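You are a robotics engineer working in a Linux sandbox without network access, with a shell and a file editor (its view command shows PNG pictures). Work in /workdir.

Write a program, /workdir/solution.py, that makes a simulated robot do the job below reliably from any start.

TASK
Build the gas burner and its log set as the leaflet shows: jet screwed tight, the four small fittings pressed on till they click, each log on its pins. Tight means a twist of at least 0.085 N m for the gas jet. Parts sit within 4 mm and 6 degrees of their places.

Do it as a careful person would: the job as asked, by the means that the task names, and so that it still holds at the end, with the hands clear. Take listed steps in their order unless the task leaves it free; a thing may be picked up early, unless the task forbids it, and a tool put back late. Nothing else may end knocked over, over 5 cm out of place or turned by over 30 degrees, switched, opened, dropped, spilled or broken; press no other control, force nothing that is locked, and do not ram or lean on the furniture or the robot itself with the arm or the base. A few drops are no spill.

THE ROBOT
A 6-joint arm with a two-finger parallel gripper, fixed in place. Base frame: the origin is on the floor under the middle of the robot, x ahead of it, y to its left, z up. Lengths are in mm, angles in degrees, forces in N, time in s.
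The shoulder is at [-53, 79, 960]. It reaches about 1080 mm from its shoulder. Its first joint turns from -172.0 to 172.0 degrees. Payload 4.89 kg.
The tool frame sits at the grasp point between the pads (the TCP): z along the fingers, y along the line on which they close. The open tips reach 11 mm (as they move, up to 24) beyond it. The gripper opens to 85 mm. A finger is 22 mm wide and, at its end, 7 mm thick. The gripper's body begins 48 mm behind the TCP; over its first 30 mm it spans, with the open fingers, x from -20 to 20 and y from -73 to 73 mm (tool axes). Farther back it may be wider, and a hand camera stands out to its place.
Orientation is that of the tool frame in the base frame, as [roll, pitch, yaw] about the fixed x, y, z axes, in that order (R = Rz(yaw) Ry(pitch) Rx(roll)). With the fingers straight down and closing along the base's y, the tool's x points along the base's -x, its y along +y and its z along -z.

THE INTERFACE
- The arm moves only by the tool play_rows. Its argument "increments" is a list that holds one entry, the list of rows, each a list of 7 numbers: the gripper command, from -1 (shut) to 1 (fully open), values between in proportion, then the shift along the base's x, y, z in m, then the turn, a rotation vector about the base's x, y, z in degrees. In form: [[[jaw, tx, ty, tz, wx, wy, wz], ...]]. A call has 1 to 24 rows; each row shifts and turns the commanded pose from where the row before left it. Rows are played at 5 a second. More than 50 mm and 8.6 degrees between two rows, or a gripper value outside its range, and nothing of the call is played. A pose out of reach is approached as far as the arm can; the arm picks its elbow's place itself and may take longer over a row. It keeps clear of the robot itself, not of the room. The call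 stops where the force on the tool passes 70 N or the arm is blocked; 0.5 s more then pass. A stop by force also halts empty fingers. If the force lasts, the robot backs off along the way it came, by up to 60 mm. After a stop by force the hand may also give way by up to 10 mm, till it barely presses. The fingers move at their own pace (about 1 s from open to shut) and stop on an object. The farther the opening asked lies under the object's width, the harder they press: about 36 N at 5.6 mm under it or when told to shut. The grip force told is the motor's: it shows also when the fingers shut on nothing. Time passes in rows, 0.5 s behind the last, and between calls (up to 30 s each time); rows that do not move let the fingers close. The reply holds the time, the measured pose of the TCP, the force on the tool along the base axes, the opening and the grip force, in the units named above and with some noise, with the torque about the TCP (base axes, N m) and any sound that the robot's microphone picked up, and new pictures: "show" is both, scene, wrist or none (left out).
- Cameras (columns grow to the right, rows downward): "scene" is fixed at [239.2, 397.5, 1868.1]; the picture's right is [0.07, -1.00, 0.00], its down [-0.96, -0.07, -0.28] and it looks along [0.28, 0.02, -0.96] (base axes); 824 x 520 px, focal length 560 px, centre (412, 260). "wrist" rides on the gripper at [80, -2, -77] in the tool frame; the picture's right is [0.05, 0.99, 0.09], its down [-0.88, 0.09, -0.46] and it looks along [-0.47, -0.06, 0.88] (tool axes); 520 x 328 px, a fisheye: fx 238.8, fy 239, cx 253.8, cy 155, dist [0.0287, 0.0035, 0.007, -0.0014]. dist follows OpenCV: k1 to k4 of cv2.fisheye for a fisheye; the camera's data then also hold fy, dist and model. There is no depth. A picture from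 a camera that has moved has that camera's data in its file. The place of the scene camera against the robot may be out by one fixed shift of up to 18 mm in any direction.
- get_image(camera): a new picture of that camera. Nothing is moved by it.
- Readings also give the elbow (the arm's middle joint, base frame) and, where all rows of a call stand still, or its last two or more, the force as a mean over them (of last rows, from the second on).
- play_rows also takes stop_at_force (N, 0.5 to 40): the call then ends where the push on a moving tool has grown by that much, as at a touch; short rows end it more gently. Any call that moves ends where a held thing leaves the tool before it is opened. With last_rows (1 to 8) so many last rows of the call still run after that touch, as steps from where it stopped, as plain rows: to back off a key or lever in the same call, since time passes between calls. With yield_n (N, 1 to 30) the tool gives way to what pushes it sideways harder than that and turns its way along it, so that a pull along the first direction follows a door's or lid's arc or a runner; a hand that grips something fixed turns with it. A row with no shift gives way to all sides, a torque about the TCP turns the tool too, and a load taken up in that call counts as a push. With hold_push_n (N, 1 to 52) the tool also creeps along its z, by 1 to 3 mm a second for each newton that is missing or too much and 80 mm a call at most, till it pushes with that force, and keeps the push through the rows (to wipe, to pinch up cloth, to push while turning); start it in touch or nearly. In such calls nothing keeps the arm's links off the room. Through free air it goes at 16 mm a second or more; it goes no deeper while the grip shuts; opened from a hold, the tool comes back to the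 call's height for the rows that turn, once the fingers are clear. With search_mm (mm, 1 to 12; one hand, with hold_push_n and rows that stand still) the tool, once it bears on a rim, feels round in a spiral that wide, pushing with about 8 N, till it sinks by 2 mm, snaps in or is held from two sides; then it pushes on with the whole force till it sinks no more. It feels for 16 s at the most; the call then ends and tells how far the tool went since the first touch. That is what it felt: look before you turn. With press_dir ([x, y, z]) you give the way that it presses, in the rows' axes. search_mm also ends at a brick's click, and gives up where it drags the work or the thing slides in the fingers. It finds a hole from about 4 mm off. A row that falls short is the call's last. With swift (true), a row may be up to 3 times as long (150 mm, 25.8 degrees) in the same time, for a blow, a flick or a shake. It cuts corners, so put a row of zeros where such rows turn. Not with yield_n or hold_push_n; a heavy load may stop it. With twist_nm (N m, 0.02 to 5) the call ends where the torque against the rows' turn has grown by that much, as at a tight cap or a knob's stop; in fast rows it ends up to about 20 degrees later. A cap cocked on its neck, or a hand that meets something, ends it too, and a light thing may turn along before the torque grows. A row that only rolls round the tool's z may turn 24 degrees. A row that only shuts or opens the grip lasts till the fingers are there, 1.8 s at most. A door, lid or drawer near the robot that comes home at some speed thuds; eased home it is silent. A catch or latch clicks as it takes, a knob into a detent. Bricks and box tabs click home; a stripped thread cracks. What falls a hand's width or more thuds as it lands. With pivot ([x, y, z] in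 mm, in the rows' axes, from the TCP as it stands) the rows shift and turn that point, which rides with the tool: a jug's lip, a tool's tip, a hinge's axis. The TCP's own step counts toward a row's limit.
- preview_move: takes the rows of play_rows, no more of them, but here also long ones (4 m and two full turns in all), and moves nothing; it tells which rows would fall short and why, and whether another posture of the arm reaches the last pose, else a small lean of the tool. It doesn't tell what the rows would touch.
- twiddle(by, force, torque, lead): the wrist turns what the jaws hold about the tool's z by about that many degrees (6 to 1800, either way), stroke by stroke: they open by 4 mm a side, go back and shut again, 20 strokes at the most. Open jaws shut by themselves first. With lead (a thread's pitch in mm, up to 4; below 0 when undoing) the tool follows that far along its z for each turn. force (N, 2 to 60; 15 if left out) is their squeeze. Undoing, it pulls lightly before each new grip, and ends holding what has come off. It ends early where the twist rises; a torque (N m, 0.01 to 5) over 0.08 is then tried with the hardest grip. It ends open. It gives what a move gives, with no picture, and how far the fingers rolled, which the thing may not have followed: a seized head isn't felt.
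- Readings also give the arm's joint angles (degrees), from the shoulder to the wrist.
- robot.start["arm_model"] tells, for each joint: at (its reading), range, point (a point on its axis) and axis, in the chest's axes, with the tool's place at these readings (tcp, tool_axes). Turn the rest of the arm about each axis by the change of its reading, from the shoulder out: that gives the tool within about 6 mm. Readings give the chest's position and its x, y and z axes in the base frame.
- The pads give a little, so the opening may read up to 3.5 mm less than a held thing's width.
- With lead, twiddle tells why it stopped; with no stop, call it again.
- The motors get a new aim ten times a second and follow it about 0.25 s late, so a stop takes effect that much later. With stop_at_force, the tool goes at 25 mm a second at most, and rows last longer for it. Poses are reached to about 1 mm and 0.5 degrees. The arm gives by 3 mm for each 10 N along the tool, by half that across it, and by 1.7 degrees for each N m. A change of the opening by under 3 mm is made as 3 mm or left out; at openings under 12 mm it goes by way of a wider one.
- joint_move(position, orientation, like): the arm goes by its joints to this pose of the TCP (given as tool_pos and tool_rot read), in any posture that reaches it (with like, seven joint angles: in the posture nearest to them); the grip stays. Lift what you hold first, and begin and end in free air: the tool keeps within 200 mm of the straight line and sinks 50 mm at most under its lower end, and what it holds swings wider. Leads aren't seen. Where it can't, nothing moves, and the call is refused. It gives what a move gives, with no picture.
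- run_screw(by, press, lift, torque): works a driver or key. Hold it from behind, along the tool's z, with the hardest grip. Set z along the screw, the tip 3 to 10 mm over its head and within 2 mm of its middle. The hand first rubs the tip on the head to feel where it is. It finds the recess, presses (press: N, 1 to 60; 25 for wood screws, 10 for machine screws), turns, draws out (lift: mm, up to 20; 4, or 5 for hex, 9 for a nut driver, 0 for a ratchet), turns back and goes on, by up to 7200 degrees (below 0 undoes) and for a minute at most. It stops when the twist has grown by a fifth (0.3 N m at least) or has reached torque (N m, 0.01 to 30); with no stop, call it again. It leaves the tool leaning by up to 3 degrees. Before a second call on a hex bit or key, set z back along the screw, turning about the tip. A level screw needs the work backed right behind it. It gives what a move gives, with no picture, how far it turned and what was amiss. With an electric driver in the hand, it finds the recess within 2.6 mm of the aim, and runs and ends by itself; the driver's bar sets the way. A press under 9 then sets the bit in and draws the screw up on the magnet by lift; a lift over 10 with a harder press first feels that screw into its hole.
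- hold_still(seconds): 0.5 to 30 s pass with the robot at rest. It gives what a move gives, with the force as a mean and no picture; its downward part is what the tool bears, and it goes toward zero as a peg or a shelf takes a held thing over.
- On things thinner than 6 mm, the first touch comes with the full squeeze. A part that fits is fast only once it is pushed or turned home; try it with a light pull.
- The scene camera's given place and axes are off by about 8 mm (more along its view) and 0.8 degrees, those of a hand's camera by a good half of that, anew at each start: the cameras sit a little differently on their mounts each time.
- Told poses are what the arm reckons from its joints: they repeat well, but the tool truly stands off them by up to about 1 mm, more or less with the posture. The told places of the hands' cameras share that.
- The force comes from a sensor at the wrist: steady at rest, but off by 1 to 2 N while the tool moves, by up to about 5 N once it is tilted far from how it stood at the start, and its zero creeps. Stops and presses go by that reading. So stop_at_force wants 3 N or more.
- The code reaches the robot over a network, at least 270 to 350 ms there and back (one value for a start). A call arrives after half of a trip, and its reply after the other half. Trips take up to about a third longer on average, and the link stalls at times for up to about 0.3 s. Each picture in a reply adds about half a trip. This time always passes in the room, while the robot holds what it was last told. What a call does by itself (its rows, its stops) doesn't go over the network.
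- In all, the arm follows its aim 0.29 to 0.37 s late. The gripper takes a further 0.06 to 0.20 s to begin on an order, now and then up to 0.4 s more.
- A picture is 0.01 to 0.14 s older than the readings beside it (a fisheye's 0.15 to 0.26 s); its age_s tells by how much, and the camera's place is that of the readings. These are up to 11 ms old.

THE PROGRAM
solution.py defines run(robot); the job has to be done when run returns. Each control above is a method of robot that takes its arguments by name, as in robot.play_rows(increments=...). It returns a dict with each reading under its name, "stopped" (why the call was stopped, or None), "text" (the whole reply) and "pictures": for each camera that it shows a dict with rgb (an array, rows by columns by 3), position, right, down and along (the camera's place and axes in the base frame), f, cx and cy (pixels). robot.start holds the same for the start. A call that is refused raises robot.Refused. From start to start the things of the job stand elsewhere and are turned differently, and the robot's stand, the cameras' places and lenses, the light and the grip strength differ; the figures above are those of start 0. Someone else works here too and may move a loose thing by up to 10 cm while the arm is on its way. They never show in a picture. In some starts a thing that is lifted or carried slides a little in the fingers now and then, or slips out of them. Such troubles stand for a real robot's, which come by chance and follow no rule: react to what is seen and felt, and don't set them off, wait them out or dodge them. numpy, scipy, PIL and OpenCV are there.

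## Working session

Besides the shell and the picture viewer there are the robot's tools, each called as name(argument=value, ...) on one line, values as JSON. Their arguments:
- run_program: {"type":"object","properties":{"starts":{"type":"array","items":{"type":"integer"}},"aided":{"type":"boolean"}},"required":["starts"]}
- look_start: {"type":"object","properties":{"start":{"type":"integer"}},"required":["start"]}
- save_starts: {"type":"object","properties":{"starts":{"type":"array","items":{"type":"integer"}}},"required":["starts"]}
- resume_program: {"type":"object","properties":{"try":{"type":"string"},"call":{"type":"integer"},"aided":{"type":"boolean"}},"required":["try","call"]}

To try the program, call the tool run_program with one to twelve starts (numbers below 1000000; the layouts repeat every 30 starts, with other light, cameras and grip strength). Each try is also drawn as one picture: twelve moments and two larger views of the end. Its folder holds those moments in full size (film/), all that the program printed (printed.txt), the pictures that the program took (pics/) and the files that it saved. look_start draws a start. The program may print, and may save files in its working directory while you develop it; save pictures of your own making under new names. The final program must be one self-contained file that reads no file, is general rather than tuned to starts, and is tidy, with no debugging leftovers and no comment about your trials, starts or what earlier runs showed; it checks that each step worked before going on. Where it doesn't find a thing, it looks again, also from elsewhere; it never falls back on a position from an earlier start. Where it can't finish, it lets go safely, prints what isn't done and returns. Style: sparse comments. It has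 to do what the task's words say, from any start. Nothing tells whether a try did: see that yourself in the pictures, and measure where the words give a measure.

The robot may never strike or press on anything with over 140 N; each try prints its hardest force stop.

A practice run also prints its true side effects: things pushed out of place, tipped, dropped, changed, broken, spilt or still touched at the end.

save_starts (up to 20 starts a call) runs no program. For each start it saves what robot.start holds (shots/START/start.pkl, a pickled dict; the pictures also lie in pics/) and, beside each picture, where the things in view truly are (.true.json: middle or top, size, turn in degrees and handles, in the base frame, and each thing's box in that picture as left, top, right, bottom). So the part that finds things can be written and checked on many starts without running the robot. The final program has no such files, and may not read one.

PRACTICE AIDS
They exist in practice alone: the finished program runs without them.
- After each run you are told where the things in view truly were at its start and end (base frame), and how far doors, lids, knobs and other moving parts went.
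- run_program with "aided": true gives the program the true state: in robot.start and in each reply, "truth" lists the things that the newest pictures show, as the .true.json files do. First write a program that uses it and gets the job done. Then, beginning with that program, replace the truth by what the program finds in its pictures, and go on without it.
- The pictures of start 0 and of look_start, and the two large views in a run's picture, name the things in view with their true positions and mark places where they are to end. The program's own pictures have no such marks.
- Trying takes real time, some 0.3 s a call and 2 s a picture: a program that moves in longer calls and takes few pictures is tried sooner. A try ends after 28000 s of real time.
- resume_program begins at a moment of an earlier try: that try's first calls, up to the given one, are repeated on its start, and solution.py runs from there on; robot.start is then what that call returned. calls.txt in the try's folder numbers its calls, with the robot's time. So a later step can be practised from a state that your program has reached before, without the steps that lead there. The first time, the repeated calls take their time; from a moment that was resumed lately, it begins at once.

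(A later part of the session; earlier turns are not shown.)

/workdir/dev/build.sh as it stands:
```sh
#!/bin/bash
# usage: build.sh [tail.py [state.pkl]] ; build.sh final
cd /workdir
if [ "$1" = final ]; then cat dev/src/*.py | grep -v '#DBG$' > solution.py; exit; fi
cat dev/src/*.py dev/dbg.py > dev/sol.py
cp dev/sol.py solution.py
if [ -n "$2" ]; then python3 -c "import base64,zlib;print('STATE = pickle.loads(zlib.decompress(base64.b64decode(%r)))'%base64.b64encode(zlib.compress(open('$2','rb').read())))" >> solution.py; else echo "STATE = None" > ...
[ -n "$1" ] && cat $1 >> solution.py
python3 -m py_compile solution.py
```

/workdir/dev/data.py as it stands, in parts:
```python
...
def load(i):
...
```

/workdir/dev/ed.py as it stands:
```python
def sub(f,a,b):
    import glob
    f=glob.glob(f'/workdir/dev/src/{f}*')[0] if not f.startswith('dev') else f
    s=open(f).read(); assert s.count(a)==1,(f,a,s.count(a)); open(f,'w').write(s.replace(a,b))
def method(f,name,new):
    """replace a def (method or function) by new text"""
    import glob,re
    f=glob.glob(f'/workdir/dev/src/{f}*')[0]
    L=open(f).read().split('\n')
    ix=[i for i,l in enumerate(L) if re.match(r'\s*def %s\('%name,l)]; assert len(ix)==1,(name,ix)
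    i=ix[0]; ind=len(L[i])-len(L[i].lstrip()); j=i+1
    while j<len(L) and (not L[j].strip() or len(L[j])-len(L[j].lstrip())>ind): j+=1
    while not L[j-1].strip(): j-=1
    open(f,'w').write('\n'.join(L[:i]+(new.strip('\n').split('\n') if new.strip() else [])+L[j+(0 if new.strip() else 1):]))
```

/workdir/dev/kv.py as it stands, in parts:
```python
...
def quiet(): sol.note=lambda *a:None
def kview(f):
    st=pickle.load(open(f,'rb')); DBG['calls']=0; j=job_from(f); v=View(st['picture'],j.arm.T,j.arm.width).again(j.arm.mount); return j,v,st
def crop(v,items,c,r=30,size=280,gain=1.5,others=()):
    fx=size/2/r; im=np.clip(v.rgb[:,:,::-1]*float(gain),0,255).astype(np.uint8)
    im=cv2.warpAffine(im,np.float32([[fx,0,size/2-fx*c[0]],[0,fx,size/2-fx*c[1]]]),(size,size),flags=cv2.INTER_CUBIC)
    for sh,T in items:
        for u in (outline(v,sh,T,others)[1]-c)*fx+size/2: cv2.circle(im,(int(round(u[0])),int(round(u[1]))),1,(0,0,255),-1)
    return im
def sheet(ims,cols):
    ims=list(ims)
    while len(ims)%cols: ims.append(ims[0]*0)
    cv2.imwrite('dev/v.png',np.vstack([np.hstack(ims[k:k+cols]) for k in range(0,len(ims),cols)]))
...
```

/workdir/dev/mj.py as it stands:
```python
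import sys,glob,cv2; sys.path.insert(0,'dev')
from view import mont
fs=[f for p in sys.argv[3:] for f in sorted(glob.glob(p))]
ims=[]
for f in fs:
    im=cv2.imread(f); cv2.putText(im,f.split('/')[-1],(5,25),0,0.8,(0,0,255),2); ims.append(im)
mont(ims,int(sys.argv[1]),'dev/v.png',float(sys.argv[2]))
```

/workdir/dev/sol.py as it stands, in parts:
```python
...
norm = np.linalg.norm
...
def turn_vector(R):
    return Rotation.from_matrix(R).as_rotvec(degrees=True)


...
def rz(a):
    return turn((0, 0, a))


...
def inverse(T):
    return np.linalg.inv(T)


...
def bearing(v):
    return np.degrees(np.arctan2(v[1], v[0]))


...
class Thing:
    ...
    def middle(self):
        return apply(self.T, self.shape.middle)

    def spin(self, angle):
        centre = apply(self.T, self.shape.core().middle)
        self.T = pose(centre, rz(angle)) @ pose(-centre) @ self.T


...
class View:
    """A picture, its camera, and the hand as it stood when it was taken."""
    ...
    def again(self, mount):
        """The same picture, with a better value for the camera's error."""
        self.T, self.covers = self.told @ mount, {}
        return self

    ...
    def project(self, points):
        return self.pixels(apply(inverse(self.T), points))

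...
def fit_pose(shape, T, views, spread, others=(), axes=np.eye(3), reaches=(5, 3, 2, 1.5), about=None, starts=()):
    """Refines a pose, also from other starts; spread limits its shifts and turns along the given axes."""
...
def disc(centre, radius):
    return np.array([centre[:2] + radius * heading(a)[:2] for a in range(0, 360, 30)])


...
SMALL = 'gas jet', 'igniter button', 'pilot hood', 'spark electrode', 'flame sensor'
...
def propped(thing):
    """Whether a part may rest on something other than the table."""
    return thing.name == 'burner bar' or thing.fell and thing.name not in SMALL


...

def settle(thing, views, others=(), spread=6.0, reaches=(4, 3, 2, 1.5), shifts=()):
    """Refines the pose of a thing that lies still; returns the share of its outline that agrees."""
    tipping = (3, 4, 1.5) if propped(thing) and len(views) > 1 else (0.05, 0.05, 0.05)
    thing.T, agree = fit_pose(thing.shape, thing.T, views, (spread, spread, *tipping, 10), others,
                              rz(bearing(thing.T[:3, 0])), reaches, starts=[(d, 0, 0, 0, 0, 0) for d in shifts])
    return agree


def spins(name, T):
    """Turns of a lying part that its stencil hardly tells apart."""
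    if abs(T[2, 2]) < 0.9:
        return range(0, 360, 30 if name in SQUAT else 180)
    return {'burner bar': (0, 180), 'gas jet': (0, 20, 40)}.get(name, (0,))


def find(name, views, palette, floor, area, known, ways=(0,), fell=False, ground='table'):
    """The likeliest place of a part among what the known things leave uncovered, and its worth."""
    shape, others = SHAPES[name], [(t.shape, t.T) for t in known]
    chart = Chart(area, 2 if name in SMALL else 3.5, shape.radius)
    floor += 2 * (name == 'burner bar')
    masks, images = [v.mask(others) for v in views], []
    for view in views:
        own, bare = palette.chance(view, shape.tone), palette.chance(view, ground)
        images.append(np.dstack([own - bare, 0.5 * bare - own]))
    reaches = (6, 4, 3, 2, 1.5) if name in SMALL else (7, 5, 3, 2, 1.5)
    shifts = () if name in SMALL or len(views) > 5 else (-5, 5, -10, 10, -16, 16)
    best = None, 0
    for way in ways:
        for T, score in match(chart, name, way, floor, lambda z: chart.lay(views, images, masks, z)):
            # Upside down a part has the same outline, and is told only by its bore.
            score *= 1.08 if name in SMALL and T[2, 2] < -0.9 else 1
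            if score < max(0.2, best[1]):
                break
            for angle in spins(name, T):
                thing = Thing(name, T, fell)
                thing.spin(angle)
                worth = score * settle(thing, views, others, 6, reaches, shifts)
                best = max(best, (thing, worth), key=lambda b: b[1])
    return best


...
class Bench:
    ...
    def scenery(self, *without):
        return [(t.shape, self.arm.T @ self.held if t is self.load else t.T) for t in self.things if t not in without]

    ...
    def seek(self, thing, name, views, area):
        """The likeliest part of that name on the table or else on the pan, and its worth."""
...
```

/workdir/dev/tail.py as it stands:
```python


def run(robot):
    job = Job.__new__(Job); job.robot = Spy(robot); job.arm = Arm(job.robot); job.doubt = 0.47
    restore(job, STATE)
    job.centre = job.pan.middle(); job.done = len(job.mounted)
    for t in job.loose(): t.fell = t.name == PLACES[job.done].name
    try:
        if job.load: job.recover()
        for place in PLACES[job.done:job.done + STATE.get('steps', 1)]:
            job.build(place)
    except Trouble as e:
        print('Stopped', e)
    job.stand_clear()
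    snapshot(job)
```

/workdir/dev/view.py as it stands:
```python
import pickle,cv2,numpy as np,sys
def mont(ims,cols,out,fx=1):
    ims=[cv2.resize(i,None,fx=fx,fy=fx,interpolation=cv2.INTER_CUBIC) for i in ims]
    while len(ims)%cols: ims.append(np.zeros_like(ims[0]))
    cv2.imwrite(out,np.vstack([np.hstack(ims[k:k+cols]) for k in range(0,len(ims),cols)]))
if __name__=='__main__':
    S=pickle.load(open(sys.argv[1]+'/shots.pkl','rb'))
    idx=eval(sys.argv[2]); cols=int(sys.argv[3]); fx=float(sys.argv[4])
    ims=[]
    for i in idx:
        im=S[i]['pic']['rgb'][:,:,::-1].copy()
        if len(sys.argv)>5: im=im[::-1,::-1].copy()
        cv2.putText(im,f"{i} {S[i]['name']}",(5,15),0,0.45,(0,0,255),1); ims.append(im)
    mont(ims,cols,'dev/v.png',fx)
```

View /workdir/dev/v.png

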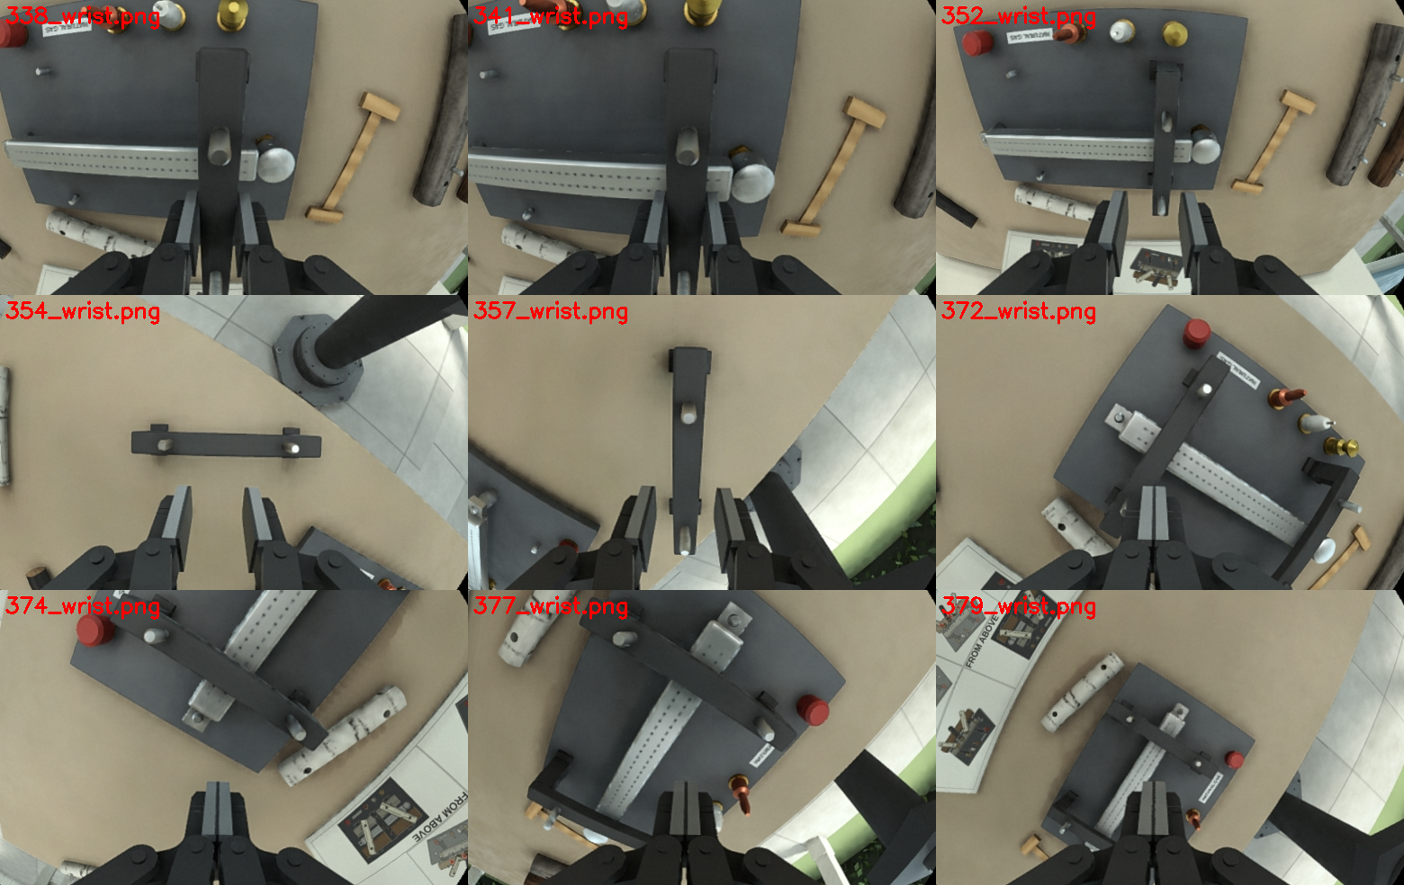

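```bash
cd /workdir; ls runs/053_start202/pics | grep wrist.png | sed -n 20,50p | tr '\n' ' '; echo; ls runs/053_start207/pics | grep wrist.png | tail -45 | tr '\n' ' '; python3 dev/mj.py 4 0.7 $(ls runs/053_start202/pics/*wrist.png | sed -n 27,50p)
```

```text
077_wrist.png 081_wrist.png 085_wrist.png 089_wrist.png 099_wrist.png 104_wrist.png 113_wrist.png 115_wrist.png 120_wrist.png 128_wrist.png 132_wrist.png 135_wrist.png 163_wrist.png 165_wrist.png 168_wrist.png 171_wrist.png 173_wrist.png 177_wrist.png 179_wrist.png 183_wrist.png 192_wrist.png 202_wrist.png 206_wrist.png 214_wrist.png 216_wrist.png 221_wrist.png 244_wrist.png 246_wrist.png 249_wrist.png 258_wrist.png 261_wrist.png 
412_wrist.png 414_wrist.png 422_wrist.png 424_wrist.png 428_wrist.png 434_wrist.png 439_wrist.png 446_wrist.png 448_wrist.png 451_wrist.png 461_wrist.png 463_wrist.png 470_wrist.png 477_wrist.png 479_wrist.png 482_wrist.png 489_wrist.png 493_wrist.png 500_wrist.png 507_wrist.png 509_wrist.png 513_wrist.png 522_wrist.png 527_wrist.png 535_wrist.png 537_wrist.png 540_wrist.png 549_wrist.png 552_wrist.png 554_wrist.png 557_wrist.png 565_wrist.png 576_wrist.png 578_wrist.png 581_wrist.png 585_wrist.png 595_wrist.png 599_wrist.png 607_wrist.png 609_wrist.png 612_wrist.png 621_wrist.png 624_wrist.png 628_wrist.png 642_wrist.png 
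```

View /workdir/dev/v.png

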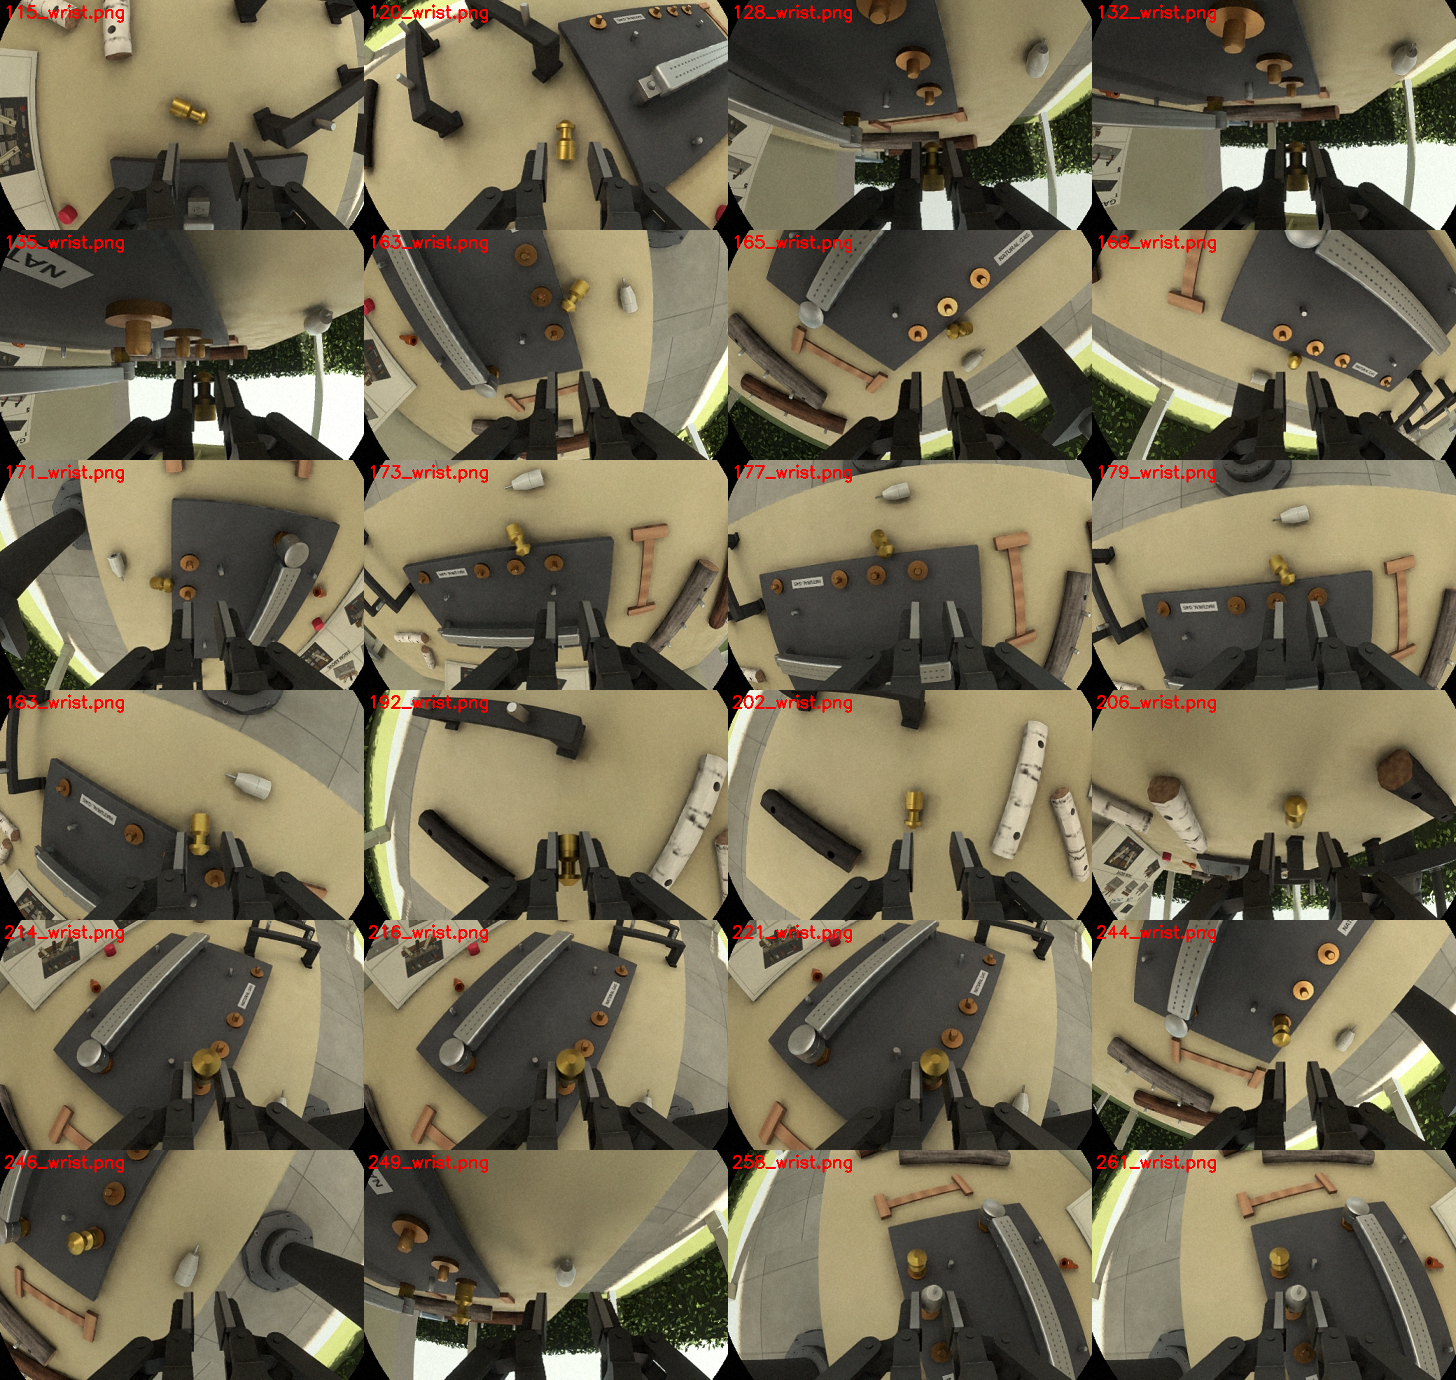

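```bash
cd /workdir; python3 dev/mj.py 4 0.7 runs/053_start207/pics/{537,540,549,552,554,557,565,576,578,581,585,607}_wrist.png; dev/build.sh
```

```text
(no output)
```

View /workdir/dev/v.png

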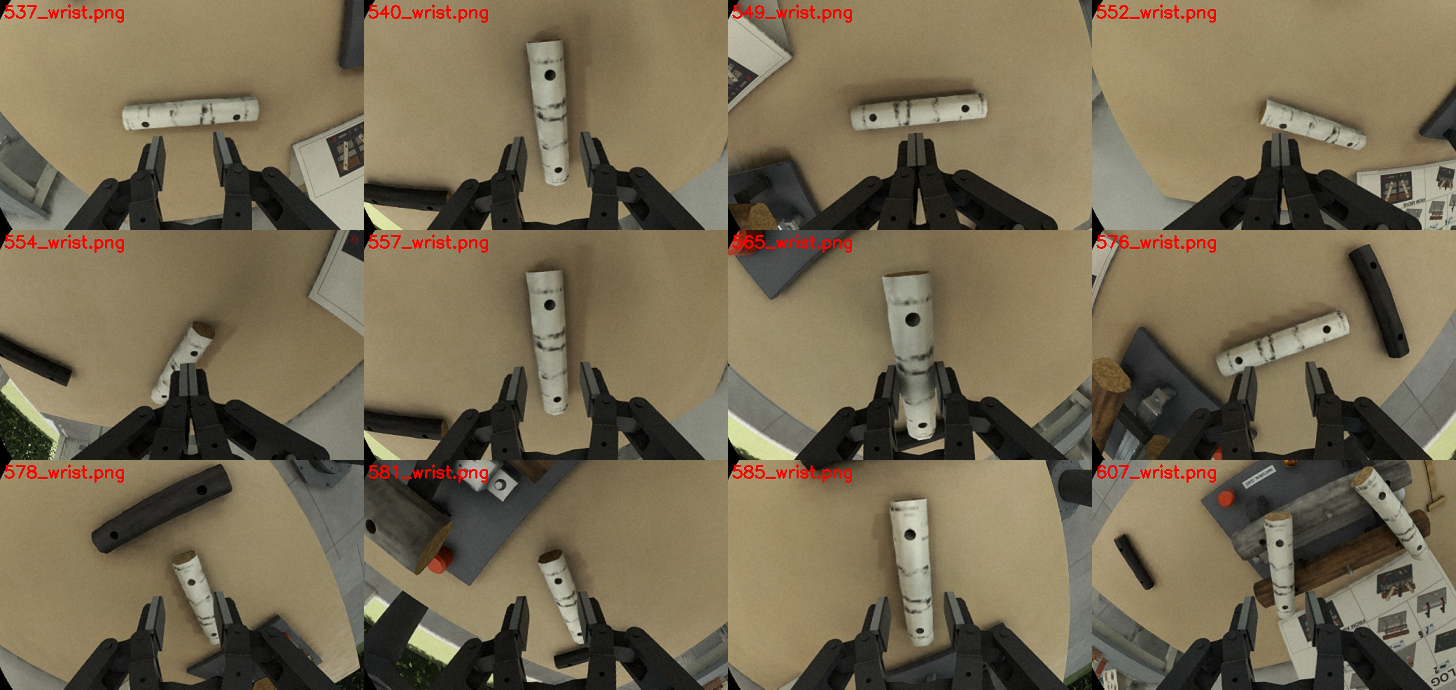

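run_program(starts=[202,209], aided=true)

```text
start 202: the program ran to its end; ended at 1023 s after 448 calls; force stops 0; side effects: none; picture: runs/054_start202/film.png
truly, at the start (base frame, mm): burner bar middle [417.0, 608.0, 756.0], turned 35.0 degrees; grate bar middle [577.0, 205.0, 780.0], turned -32.0 degrees; grate bar middle [647.0, 124.0, 780.0], turned -48.0 degrees; oak log middle [316.0, 808.0, 765.0], turned 50.0 degrees; ash log middle [436.0, 737.0, 765.0], turned 23.0 degrees; birch log middle [825.0, 230.0, 753.0], turned 131.0 degrees; charred log middle [734.0, 1.0, 753.0], turned -152.0 degrees; birch log middle [933.0, 278.0, 753.0], turned 2.0 degrees; gas jet middle [764.0, 401.0, 750.0], turned -33.0 degrees; pilot hood middle [687.0, 295.0, 749.0], turned 10.0 degrees; spark electrode middle [371.0, 408.0, 749.0], turned -49.0 degrees; flame sensor middle [665.0, 557.0, 748.0], turned 12.0 degrees; igniter button middle [753.0, 512.0, 751.0], turned -105.0 degrees; burner pan middle [556.0, 451.0, 766.0], turned -57.0 degrees; wooden rest middle [406.0, 608.0, 745.0], turned -51.0 degrees
truly, at the end (base frame, mm): burner bar middle [569.0, 462.0, 786.0], turned -57.0 degrees; grate bar middle [527.0, 527.0, 796.0], turned -57.0 degrees; grate bar middle [614.0, 394.0, 796.0], turned -57.0 degrees; oak log middle [608.0, 485.0, 837.0], turned 123.0 degrees; ash log middle [532.0, 436.0, 837.0], turned -57.0 degrees; birch log middle [528.0, 526.0, 859.0], turned 58.0 degrees; charred log middle [571.0, 461.0, 859.0], turned 33.0 degrees; birch log middle [614.0, 394.0, 859.0], turned 8.0 degrees; pilot hood middle [437.0, 475.0, 779.0], turned 153.0 degrees; spark electrode middle [462.0, 437.0, 781.0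], turned -71.0 degrees; flame sensor middle [486.0, 399.0, 783.0], turned -71.0 degrees; igniter button middle [543.0, 311.0, 771.0], turned -172.0 degrees; burner pan middle [556.0, 451.0, 766.0], turned -57.0 degrees; wooden rest middle [406.0, 608.0, 745.0], turned -51.0 degrees; leaflet middle [874.0, 565.0, 873.0], turned -59.0 degrees
gas jet: tightened with 0.31 N m
The burner and its log set are built.

start 209: the program ran to its end; ended at 1172 s after 518 calls; force stops 0; side effects: none; picture: runs/054_start209/film.png
truly, at the start (base frame, mm): burner bar middle [217.0, 710.0, 759.0], turned 41.0 degrees; grate bar middle [527.0, 282.0, 783.0], turned -100.0 degrees; grate bar middle [628.0, 390.0, 783.0], turned 22.0 degrees; oak log middle [22.0, 857.0, 768.0], turned 53.0 degrees; ash log middle [120.0, 790.0, 768.0], turned -126.0 degrees; birch log middle [814.0, 218.0, 756.0], turned -100.0 degrees; charred log middle [799.0, 485.0, 756.0], turned 96.0 degrees; birch log middle [558.0, 642.0, 756.0], turned 123.0 degrees; gas jet middle [304.0, 444.0, 753.0], turned -25.0 degrees; pilot hood middle [647.0, 543.0, 753.0], turned -15.0 degrees; spark electrode middle [689.0, 255.0, 752.0], turned -88.0 degrees; flame sensor middle [735.0, 333.0, 751.0], turned 110.0 degrees; igniter button middle [329.0, 399.0, 754.0], turned -49.0 degrees
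truly, at the end (base frame, mm): burner bar middle [411.0, 588.0, 789.0], turned -42.0 degrees; grate bar middle [473.0, 533.0, 799.0], turned 138.0 degrees; grate bar middle [353.0, 639.0, 799.0], turned -42.0 degrees; oak log middle [443.0, 620.0, 840.0], turned -42.0 degrees; ash log middle [383.0, 553.0, 840.0], turned -42.0 degrees; birch log middle [473.0, 534.0, 862.0], turned 23.0 degrees; charred log middle [413.0, 587.0, 862.0], turned 48.0 degrees; birch log middle [354.0, 638.0, 862.0], turned 73.0 degrees; pilot hood middle [280.0, 565.0, 782.0], turned 173.0 degrees; spark electrode middle [314.0, 535.0, 784.0], turned -71.0 degrees; flame sensor middle [347.0, 505.0, 786.0], turned -89.0 degrees; igniter button middle [426.0, 435.0, 774.0], turned 176.0 degrees; burner pan middle [401.0, 573.0, 769.0], turned -42.0 degrees; wooden rest middle [261.0, 756.0, 748.0], turned -55.0 degrees; leaflet middle [646.0, 826.0, 877.0], turned -40.0 degrees
gas jet: tightened with 0.29 N m
The burner and its log set are built.
```

```bash
cd /workdir; dev/sum.sh 054; grep -A32 "plan pilot" runs/054_start202/notes.txt | cut -c1-170 | head -50
```

```text
== 054_start202 ga bu pi sp f fl ig gr gr as oa bi bi ch JUDGE ok 1.15
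== 054_start209 ga bu pi (last@136 0.00) (spot@138 0.0) f sp f fl ig gr gr as oa (spot@430 0.3) (spot@440 0.54) bi bi ch JUDGE ok 1.93
[102 311s cpu27] plan pilot hood 9.03 [ 15. 493. 770.  24.  92.   5.] [ 62. 492. 783.   3. 155. -94.]
[105 320s cpu27] last look 0.86 [0.3  0.07 0.  ] off [0.7 0.4 0.9] yaw 10.0 tilt 89
[108 327s cpu27] gripped 16.80 [1.8 1.2 0.3] [0.45 0.11 0.43]
[109 328s cpu27] lifted 16.80 [ 1.8  0.7 -1.1] [-0.06  0.17 -0.06]
[112 337s cpu27] register [-0.37 -0.27 -0.6 ] [0.   0.   0.09] 0.87
[112 337s cpu27] measure 4 [0.65 0.09 0.53] [ 0.03 -1.17  0.16] 0.90 off [0.  0.1 0.3] yaw 153.0 tilt 1
[113 339s cpu27] aligned 6.79 [ 0.19  0.57 -0.39] [ 0.05  0.27 -0.  ]
[114 339s cpu27] register [-0.03  0.08 -0.09] [0.   0.   0.04] 0.86
[114 339s cpu27] measure 4 [-0.01  0.22 -0.58] [ 0.02 -0.18  0.2 ] 0.93 off [-0.3  0.6  0.7] yaw 153.0 tilt 1
[115 341s cpu27] aligned 0.71 [-0.35  0.62 -0.1 ] [ 0.18 -0.15 -0.02]
[116 343s cpu27] snapshot 
[117 343s cpu28] register [-0.04 -0.07 -0.03] [ 0.    0.   -0.01] 0.86
[117 343s cpu28] measure 4 [-0.02 -0.25 -0.23] [ 0.02  0.06 -0.17] 0.85 off [-0.4  0.5  1.1] yaw 153.0 tilt 2
[117 343s cpu28] aligned 0.73 [-0.4   0.58  0.18] [ 0.03 -0.14  0.  ]
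[117 343s cpu28] try 0 0
[119 348s cpu28]    > play_rows stopped in row 9: TOUCH {} [6.8, 2.1, -0.2] 16.80
[119 348s cpu28] ease 3.76 [ 0.2 -0.1  0.5] [ 0.01 -0.03  0.04]
[120 349s cpu28] ease 3.83 [-0.1 -0.8  2.8] [ 0.   -0.06  0.04]
[121 351s cpu28] ease 3.80 [-0.6 -1.2  7.5] [-0.08 -0.12 -0.01]
[128 368s cpu28]    > play_rows stopped in row 9: TOUCH {} [-0.5, 0.4, 0.7] 0.00
[128 368s cpu28] touched [0.24 0.27 1.54] [-0.5  0.4  0.7]
[129 370s cpu28] pressing [ 0.54 -0.23  1.34] [-0.5  0.5  5.7]
[130 371s cpu28] pressing [0.54 0.37 1.24] [-0.9 -0.2 12.5]
[131 373s cpu28] pressing [0.74 0.57 1.04] [-1.1 -0.5 19.1]
[132 374s cpu28]    > play_rows  {'heard': 'snap'} [-4.2, -3.5, 24.5] 0.00
[132 374s cpu28] pressing [ 0.14  0.17 -0.06] [-4.2 -3.5 24.5]
[138 383s cpu28] register [0.02 0.62 0.33] [ 0.   -0.   -0.07] 0.79
[138 383s cpu28] check pilot hood [-0.35  0.31  0.34] [ 0.21 -0.07 -0.01] 0.96 off [0.  0.7 0.2] yaw 153.0 tilt 0
[138 383s cpu28] snapshot 
[140 388s cpu28] spot spark electrode 0.94 off [0.1 0.9 0.6] yaw -49.0 tilt 90
[140 388s cpu30] plan spark electrode 6.01 [  20.  390.  769.  -16.   53. -116.] [ 13. 408. 787.  -6.  40.  82.]
[143 397s cpu30] last look 0.82 [ 0.2  -0.29  0.  ] off [0.3 0.6 0.6] yaw -49.0 tilt 90
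[146 404s cpu30] gripped 16.80 [-1.9  0.3  1. ] [ 0.11 -0.14  0.31]
```

```bash
cd /workdir; cat > dev/pc.py <<'EOF'
import sys,glob
d=sys.argv[1]
calls=[l.split() for l in open(d+'/calls.txt')]
g=[c for c in calls if c[-1]=='get_image']
fs=sorted(glob.glob(d+'/pics/*_wrist.png'),key=lambda f:int(f.split('/')[-1].split('_')[0]))[1:]
lo,hi=int(sys.argv[2]),int(sys.argv[3])
print([(f.split('/')[-1][:3],c[0],c[1]) for f,c in zip(fs,g) if lo<=int(f.split('/')[-1].split('_')[0])<=hi])
EOF
python3 dev/pc.py runs/053_start202 110 170; sed -n 100,142p runs/053_start202/calls.txt | tr '\n' ';'; python3 dev/pc.py runs/053_start209 350 380
python3 - <<'EOF'
import cv2,glob,numpy as np
ims=[]
for f in ['runs/053_start202/pics/%d_wrist.png'%k for k in (128,132,135)]+sorted(glob.glob('runs/054_start202/pics/1[23]?_wrist.png'))[1:4]:
    im=cv2.imread(f)[170:310,220:360]; im=cv2.resize(np.clip(im*1.8,0,255).astype(np.uint8),None,fx=3.3,fy=3.3,interpolation=cv2.INTER_CUBIC); cv2.putText(im,f[5:],(3,15),0,0.5,(0,0,255),1); ims.append(im)
cv2.imwrite('dev/v.png',np.vstack([np.hstack(ims[:3]),np.hstack(ims[3:])]))
EOF
```

```text
[('113', '91', '299.6'), ('115', '93', '303.8'), ('120', '97', '314.3'), ('128', '104', '329.9'), ('132', '108', '336.5'), ('135', '111', '341.4'), ('163', '136', '388.9'), ('165', '138', '393.6'), ('168', '141', '405.8')]
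100 320.5 s play_rows;101 322.2 s play_rows;102 328.1 s play_rows;103 329.5 s play_rows;104 329.9 s get_image;105 333.4 s play_rows;106 334.8 s play_rows;107 336.2 s play_rows;108 336.5 s get_image;109 339.5 s play_rows;110 340.9 s play_rows;111 341.4 s get_image;112 343.1 s play_rows;113 346.6 s play_rows;114 347.7 s play_rows;115 349.7 s play_rows;116 351.7 s play_rows;117 353.7 s play_rows;118 359.2 s play_rows;119 360.6 s play_rows;120 363.7 s play_rows;121 365.2 s play_rows;122 366.9 s play_rows;123 368.5 s play_rows;124 370.0 s play_rows;125 371.6 s play_rows;126 373.2 s play_rows;127 374.8 s play_rows;128 376.5 s play_rows;129 378.0 s play_rows;130 379.6 s play_rows;131 380.9 s play_rows;132 382.3 s play_rows;133 384.5 s play_rows;134 386.5 s play_rows;135 388.6 s play_rows;136 388.9 s get_image;137 393.2 s play_rows;138 393.6 s get_image;139 399.7 s play_rows;140 405.5 s play_rows;141 405.8 s get_image;142 410.1 s play_rows;[('352', '312', '725.5'), ('354', '314', '730.9'), ('357', '317', '738.8'), ('372', '331', '767.8'), ('374', '333', '773.0'), ('377', '336', '781.7'), ('379', '338', '786.2')]
```

View /workdir/dev/v.png

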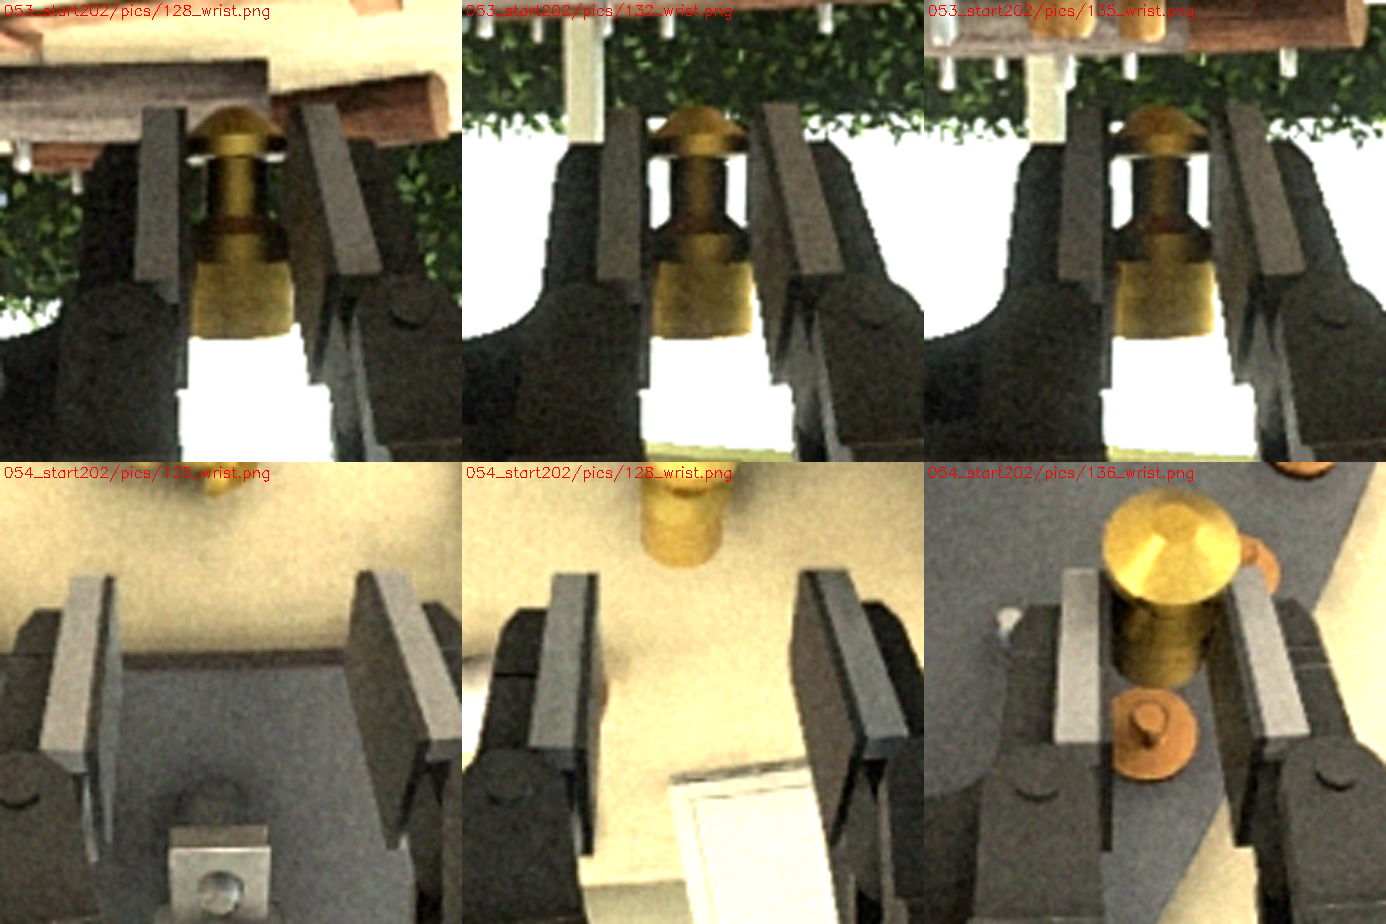

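```bash
cd /workdir; cat dev/offl.py; ls runs/054_start202/k01[01]*; cat > dev/t_flip.py <<'EOF'
from kv import *
quiet()
def pic_view(f,j,width):
    p=json.load(open(f[:-3]+'json')); p['rgb']=cv2.imread(f)[:,:,::-1]
    tool=View(p).told@inverse(j.arm.camera)
    return View(p,tool,width).again(j.arm.mount)
if __name__=='__main__':
    f=sorted(glob.glob('runs/054_start202/k010*_spot*'))[0]
    j,v0,st=kview(f); t=[t for t in j.things if t.name=='pilot hood'][0]
    ims=[]
    for v in v0,pic_view('runs/053_start202/pics/115_wrist.png',j,35.6),pic_view('runs/053_start202/pics/120_wrist.png',j,30.8):
        u,w=j.seek(t,t.name,[v],disc(t.middle(),40)); print(w,u.T[:3,2],u.middle())
        for a in 0,180:
            x=Thing(u.name,u.T); x.spin(a); print('  ',a,settle(x,[v],j.scenery(t),6,(6,4,3,2,1.5)),x.T[:3,2])
            ims.append(crop(v,[(x.shape,x.T)],v.project(x.middle()),40,400,1.0))
    sheet(ims,2)
EOF
python3 dev/t_flip.py
```

```text
import sys; sys.path.insert(0,'dev')
from sol import *
import json,glob
class Fake:
    Refused=Exception
    def __init__(s,st):
        T=st['tool']; cam=T@st['camera']
        s.start=dict(tool_pos=T[:3,3],tool_rot=Rotation.from_matrix(T[:3,:3]).as_euler('xyz',degrees=True),ft_force=[0,0,0],ft_torque=[0,0,0],width=st['width'],stopped=None,
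          pictures=dict(wrist=dict(rgb=np.zeros((8,8,3),np.uint8),position=cam[:3,3],right=cam[:3,0],down=cam[:3,1],along=cam[:3,2],f=239,cx=0,cy=0),scene=dict(st['scene'],rgb=np.zeros((8,8,3),np.uint8))))
def job_from(path,cls=None):
    st=pickle.load(open(path,'rb')); j=(cls or globals().get('Job',Hands))(Fake(st)); restore(j,st); return j
def named(j,n,k=0): return [t for t in j.things if t.name==n][k]
runs/054_start202/k0100_check4.pkl
runs/054_start202/k0102_spot12.pkl
runs/054_start202/k0112_measure.pkl
runs/054_start202/k0114_measure.pkl
runs/054_start202/k0117_measure.pkl
1.2422149939970537 [-0.99 -0.17  0.02] [687.4  295.33 749.86]
   0 0.9181818181818182 [-0.99 -0.17  0.02]
   180 0.4864864864864865 [0.98 0.18 0.02]
0.6584211877874426 [0.97 0.22 0.02] [688.43 295.68 749.86]
   0 0.4954954954954955 [0.98 0.17 0.02]
   180 0.5 [-0.95 -0.32  0.02]
1.2071703387572703 [-0.99 -0.17  0.02] [687.06 295.09 749.86]
   0 0.9734513274336283 [-0.99 -0.17  0.02]
   180 0.38596491228070173 [0.97 0.23 0.02]
```

View /workdir/dev/v.png

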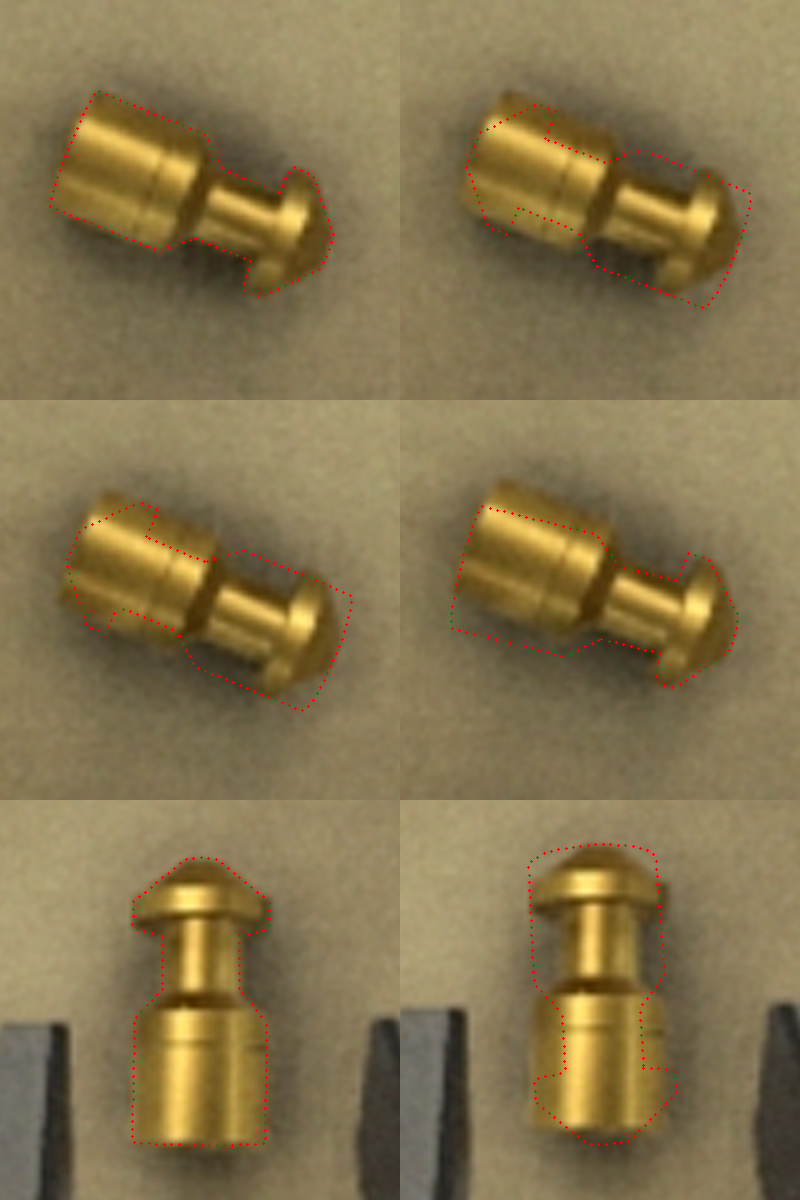

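```bash
cd /workdir; cat > /tmp/e.py <<'EOF'
import sys; sys.path.insert(0,'/workdir/dev')
from ed import *
method('04','settle','''
def settle(thing, views, others=(), spread=6.0, reaches=(4, 3, 2, 1.5), shifts=()):
    """Refines the pose of a thing that lies still; returns the share of its outline that agrees."""
    tipping = (3, 4, 1.5) if propped(thing) and len(views) > 1 else (0.05, 0.05, 0.05)
    nudges = np.diag([1, 1, 0, 0, 0, 4])[[0, 1, 5] if thing.name in SMALL else [0]]
    thing.T, agree = fit_pose(thing.shape, thing.T, views, (spread, spread, *tipping, 10), others,
                              rz(bearing(thing.T[:3, 0])), reaches, starts=[d * n for d in shifts for n in nudges])
    return agree
''')
sub('04','''def find(name, views''','''def polish(thing, views, others):
    """Settles a small part each way round from several starts, since its glints pass for edges."""
    fits = []
    for angle in spins(thing.name, thing.T):
        trial = Thing(thing.name, thing.T)
        trial.spin(angle)
        fits.append((settle(trial, views, others, 3, (3, 2, 1.5), (-2, 2)) + 0.03 * (angle == 0), trial.T))
    agree, thing.T = max(fits, key=lambda f: f[0])
    return agree


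def find(name, views''')
EOF
python3 /tmp/e.py; dev/build.sh; cat > dev/t_flip2.py <<'EOF'
from t_flip import *
import time
half=int(sys.argv[1])
fs=[f for f in sorted(glob.glob('runs/0[45]*_start*/k*_spot*.pkl'))]
for f in fs[half::2]:
    st=pickle.load(open(f,'rb')); k=int(f.split('spot')[1][:-4])
    if st['things'][k][0] not in SMALL or not st['truth']: continue
    j,v,st=kview(f); t=j.things[k]
    u,w=j.seek(t,t.name,[v],disc(t.middle(),40))
    if w<0.2: continue
    tr=st['truth'][t.name][0]; a=settle(Thing(u.name,u.T),[v],j.scenery(t),1,(1.5,)); T=u.T; e0=norm((u.middle()-tr['centre'])[:2]); t0=time.time()
    b=polish(u,[v],j.scenery(t)); dt=time.time()-t0
    x=Thing(u.name,u.T); x.spin(180); c=settle(x,[v],j.scenery(t),3,(3,2,1.5),(-2,2))
    print(f[5:-4],t.name.split()[1],f'w {w:.2f} a {a:.2f} b {b:.2f} flip {c:.2f} turn {norm(turn_vector(u.T[:3,:3]@T[:3,:3].T)):.0f} e {e0:.1f} {norm((u.middle()-tr["centre"])[:2]):.1f} dt {dt:.2f}',flush=True)
EOF
(timeout 550 python3 dev/t_flip2.py 0 > dev/a.out & timeout 550 python3 dev/t_flip2.py 1 > dev/b.out; wait); cat dev/a.out dev/b.out | wc -l; cat dev/a.out dev/b.out | awk '$6<0.72 || $12>6' | sort -k2,2 -k6,6n | head -50; cat dev/a.out dev/b.out | awk '{n[$2]++; if(!($2 in m)||$8-$10<m[$2])m[$2]=$8-$10; if(!($2 in b)||$8<b[$2])b[$2]=$8; if($10>c[$2])c[$2]=$10; t[$2]+=$17} END{for(k in n)print k,n[k],"margin",m[k],"min",b[k],"maxflip",c[k],t[k]/n[k]}'
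```

```text
208
048_start172/k0257_spot10 button w 1.10 a 0.87 b 0.95 flip 0.94 turn 7 e 0.7 0.8 dt 0.06
048_start172/k0095_spot12 hood w 0.55 a 0.41 b 0.94 flip 0.40 turn 179 e 1.2 0.5 dt 0.11
047_start105/k0145_spot12 hood w 0.29 a 0.61 b 0.65 flip 0.66 turn 0 e 109.3 109.5 dt 0.05
047_start105/k0153_spot12 hood w 0.38 a 0.71 b 0.80 flip 0.79 turn 7 e 108.0 108.2 dt 0.05
048_start170/k0051_spot14 jet w 0.80 a 0.69 b 0.81 flip 0.86 turn 8 e 0.8 0.5 dt 0.15
048_start151/k0046_spot14 jet w 1.01 a 0.70 b 0.73 flip 0.72 turn 0 e 1.2 1.2 dt 0.13
048_start158/k0041_spot14 jet w 1.01 a 0.79 b 0.82 flip 0.77 turn 56 e 0.9 0.9 dt 0.14
048_start170/k0243_spot11 sensor w 0.24 a 0.38 b 0.44 flip 0.17 turn 1 e 20.0 20.0 dt 0.10
048_start170/k0250_spot11 sensor w 0.26 a 0.44 b 0.50 flip 0.20 turn 3 e 19.8 19.5 dt 0.10
048_start153/k0237_spot11 sensor w 0.24 a 0.60 b 0.69 flip 0.57 turn 1 e 31.0 30.8 dt 0.10
049_start180/k0201_spot11 sensor w 0.75 a 0.60 b 0.66 flip 0.56 turn 1 e 14.2 14.3 dt 0.05
jet 33 margin -0.05 min 0.73 maxflip 1.00 0.150303
electrode 45 margin 0.2 min 0.84 maxflip 0.66 0.110889
sensor 60 margin 0.1 min 0.44 maxflip 0.63 0.1065
hood 42 margin -0.01 min 0.65 maxflip 0.79 0.112143
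button 28 margin 0 min 0.80 maxflip 1.00 0.0514286
```

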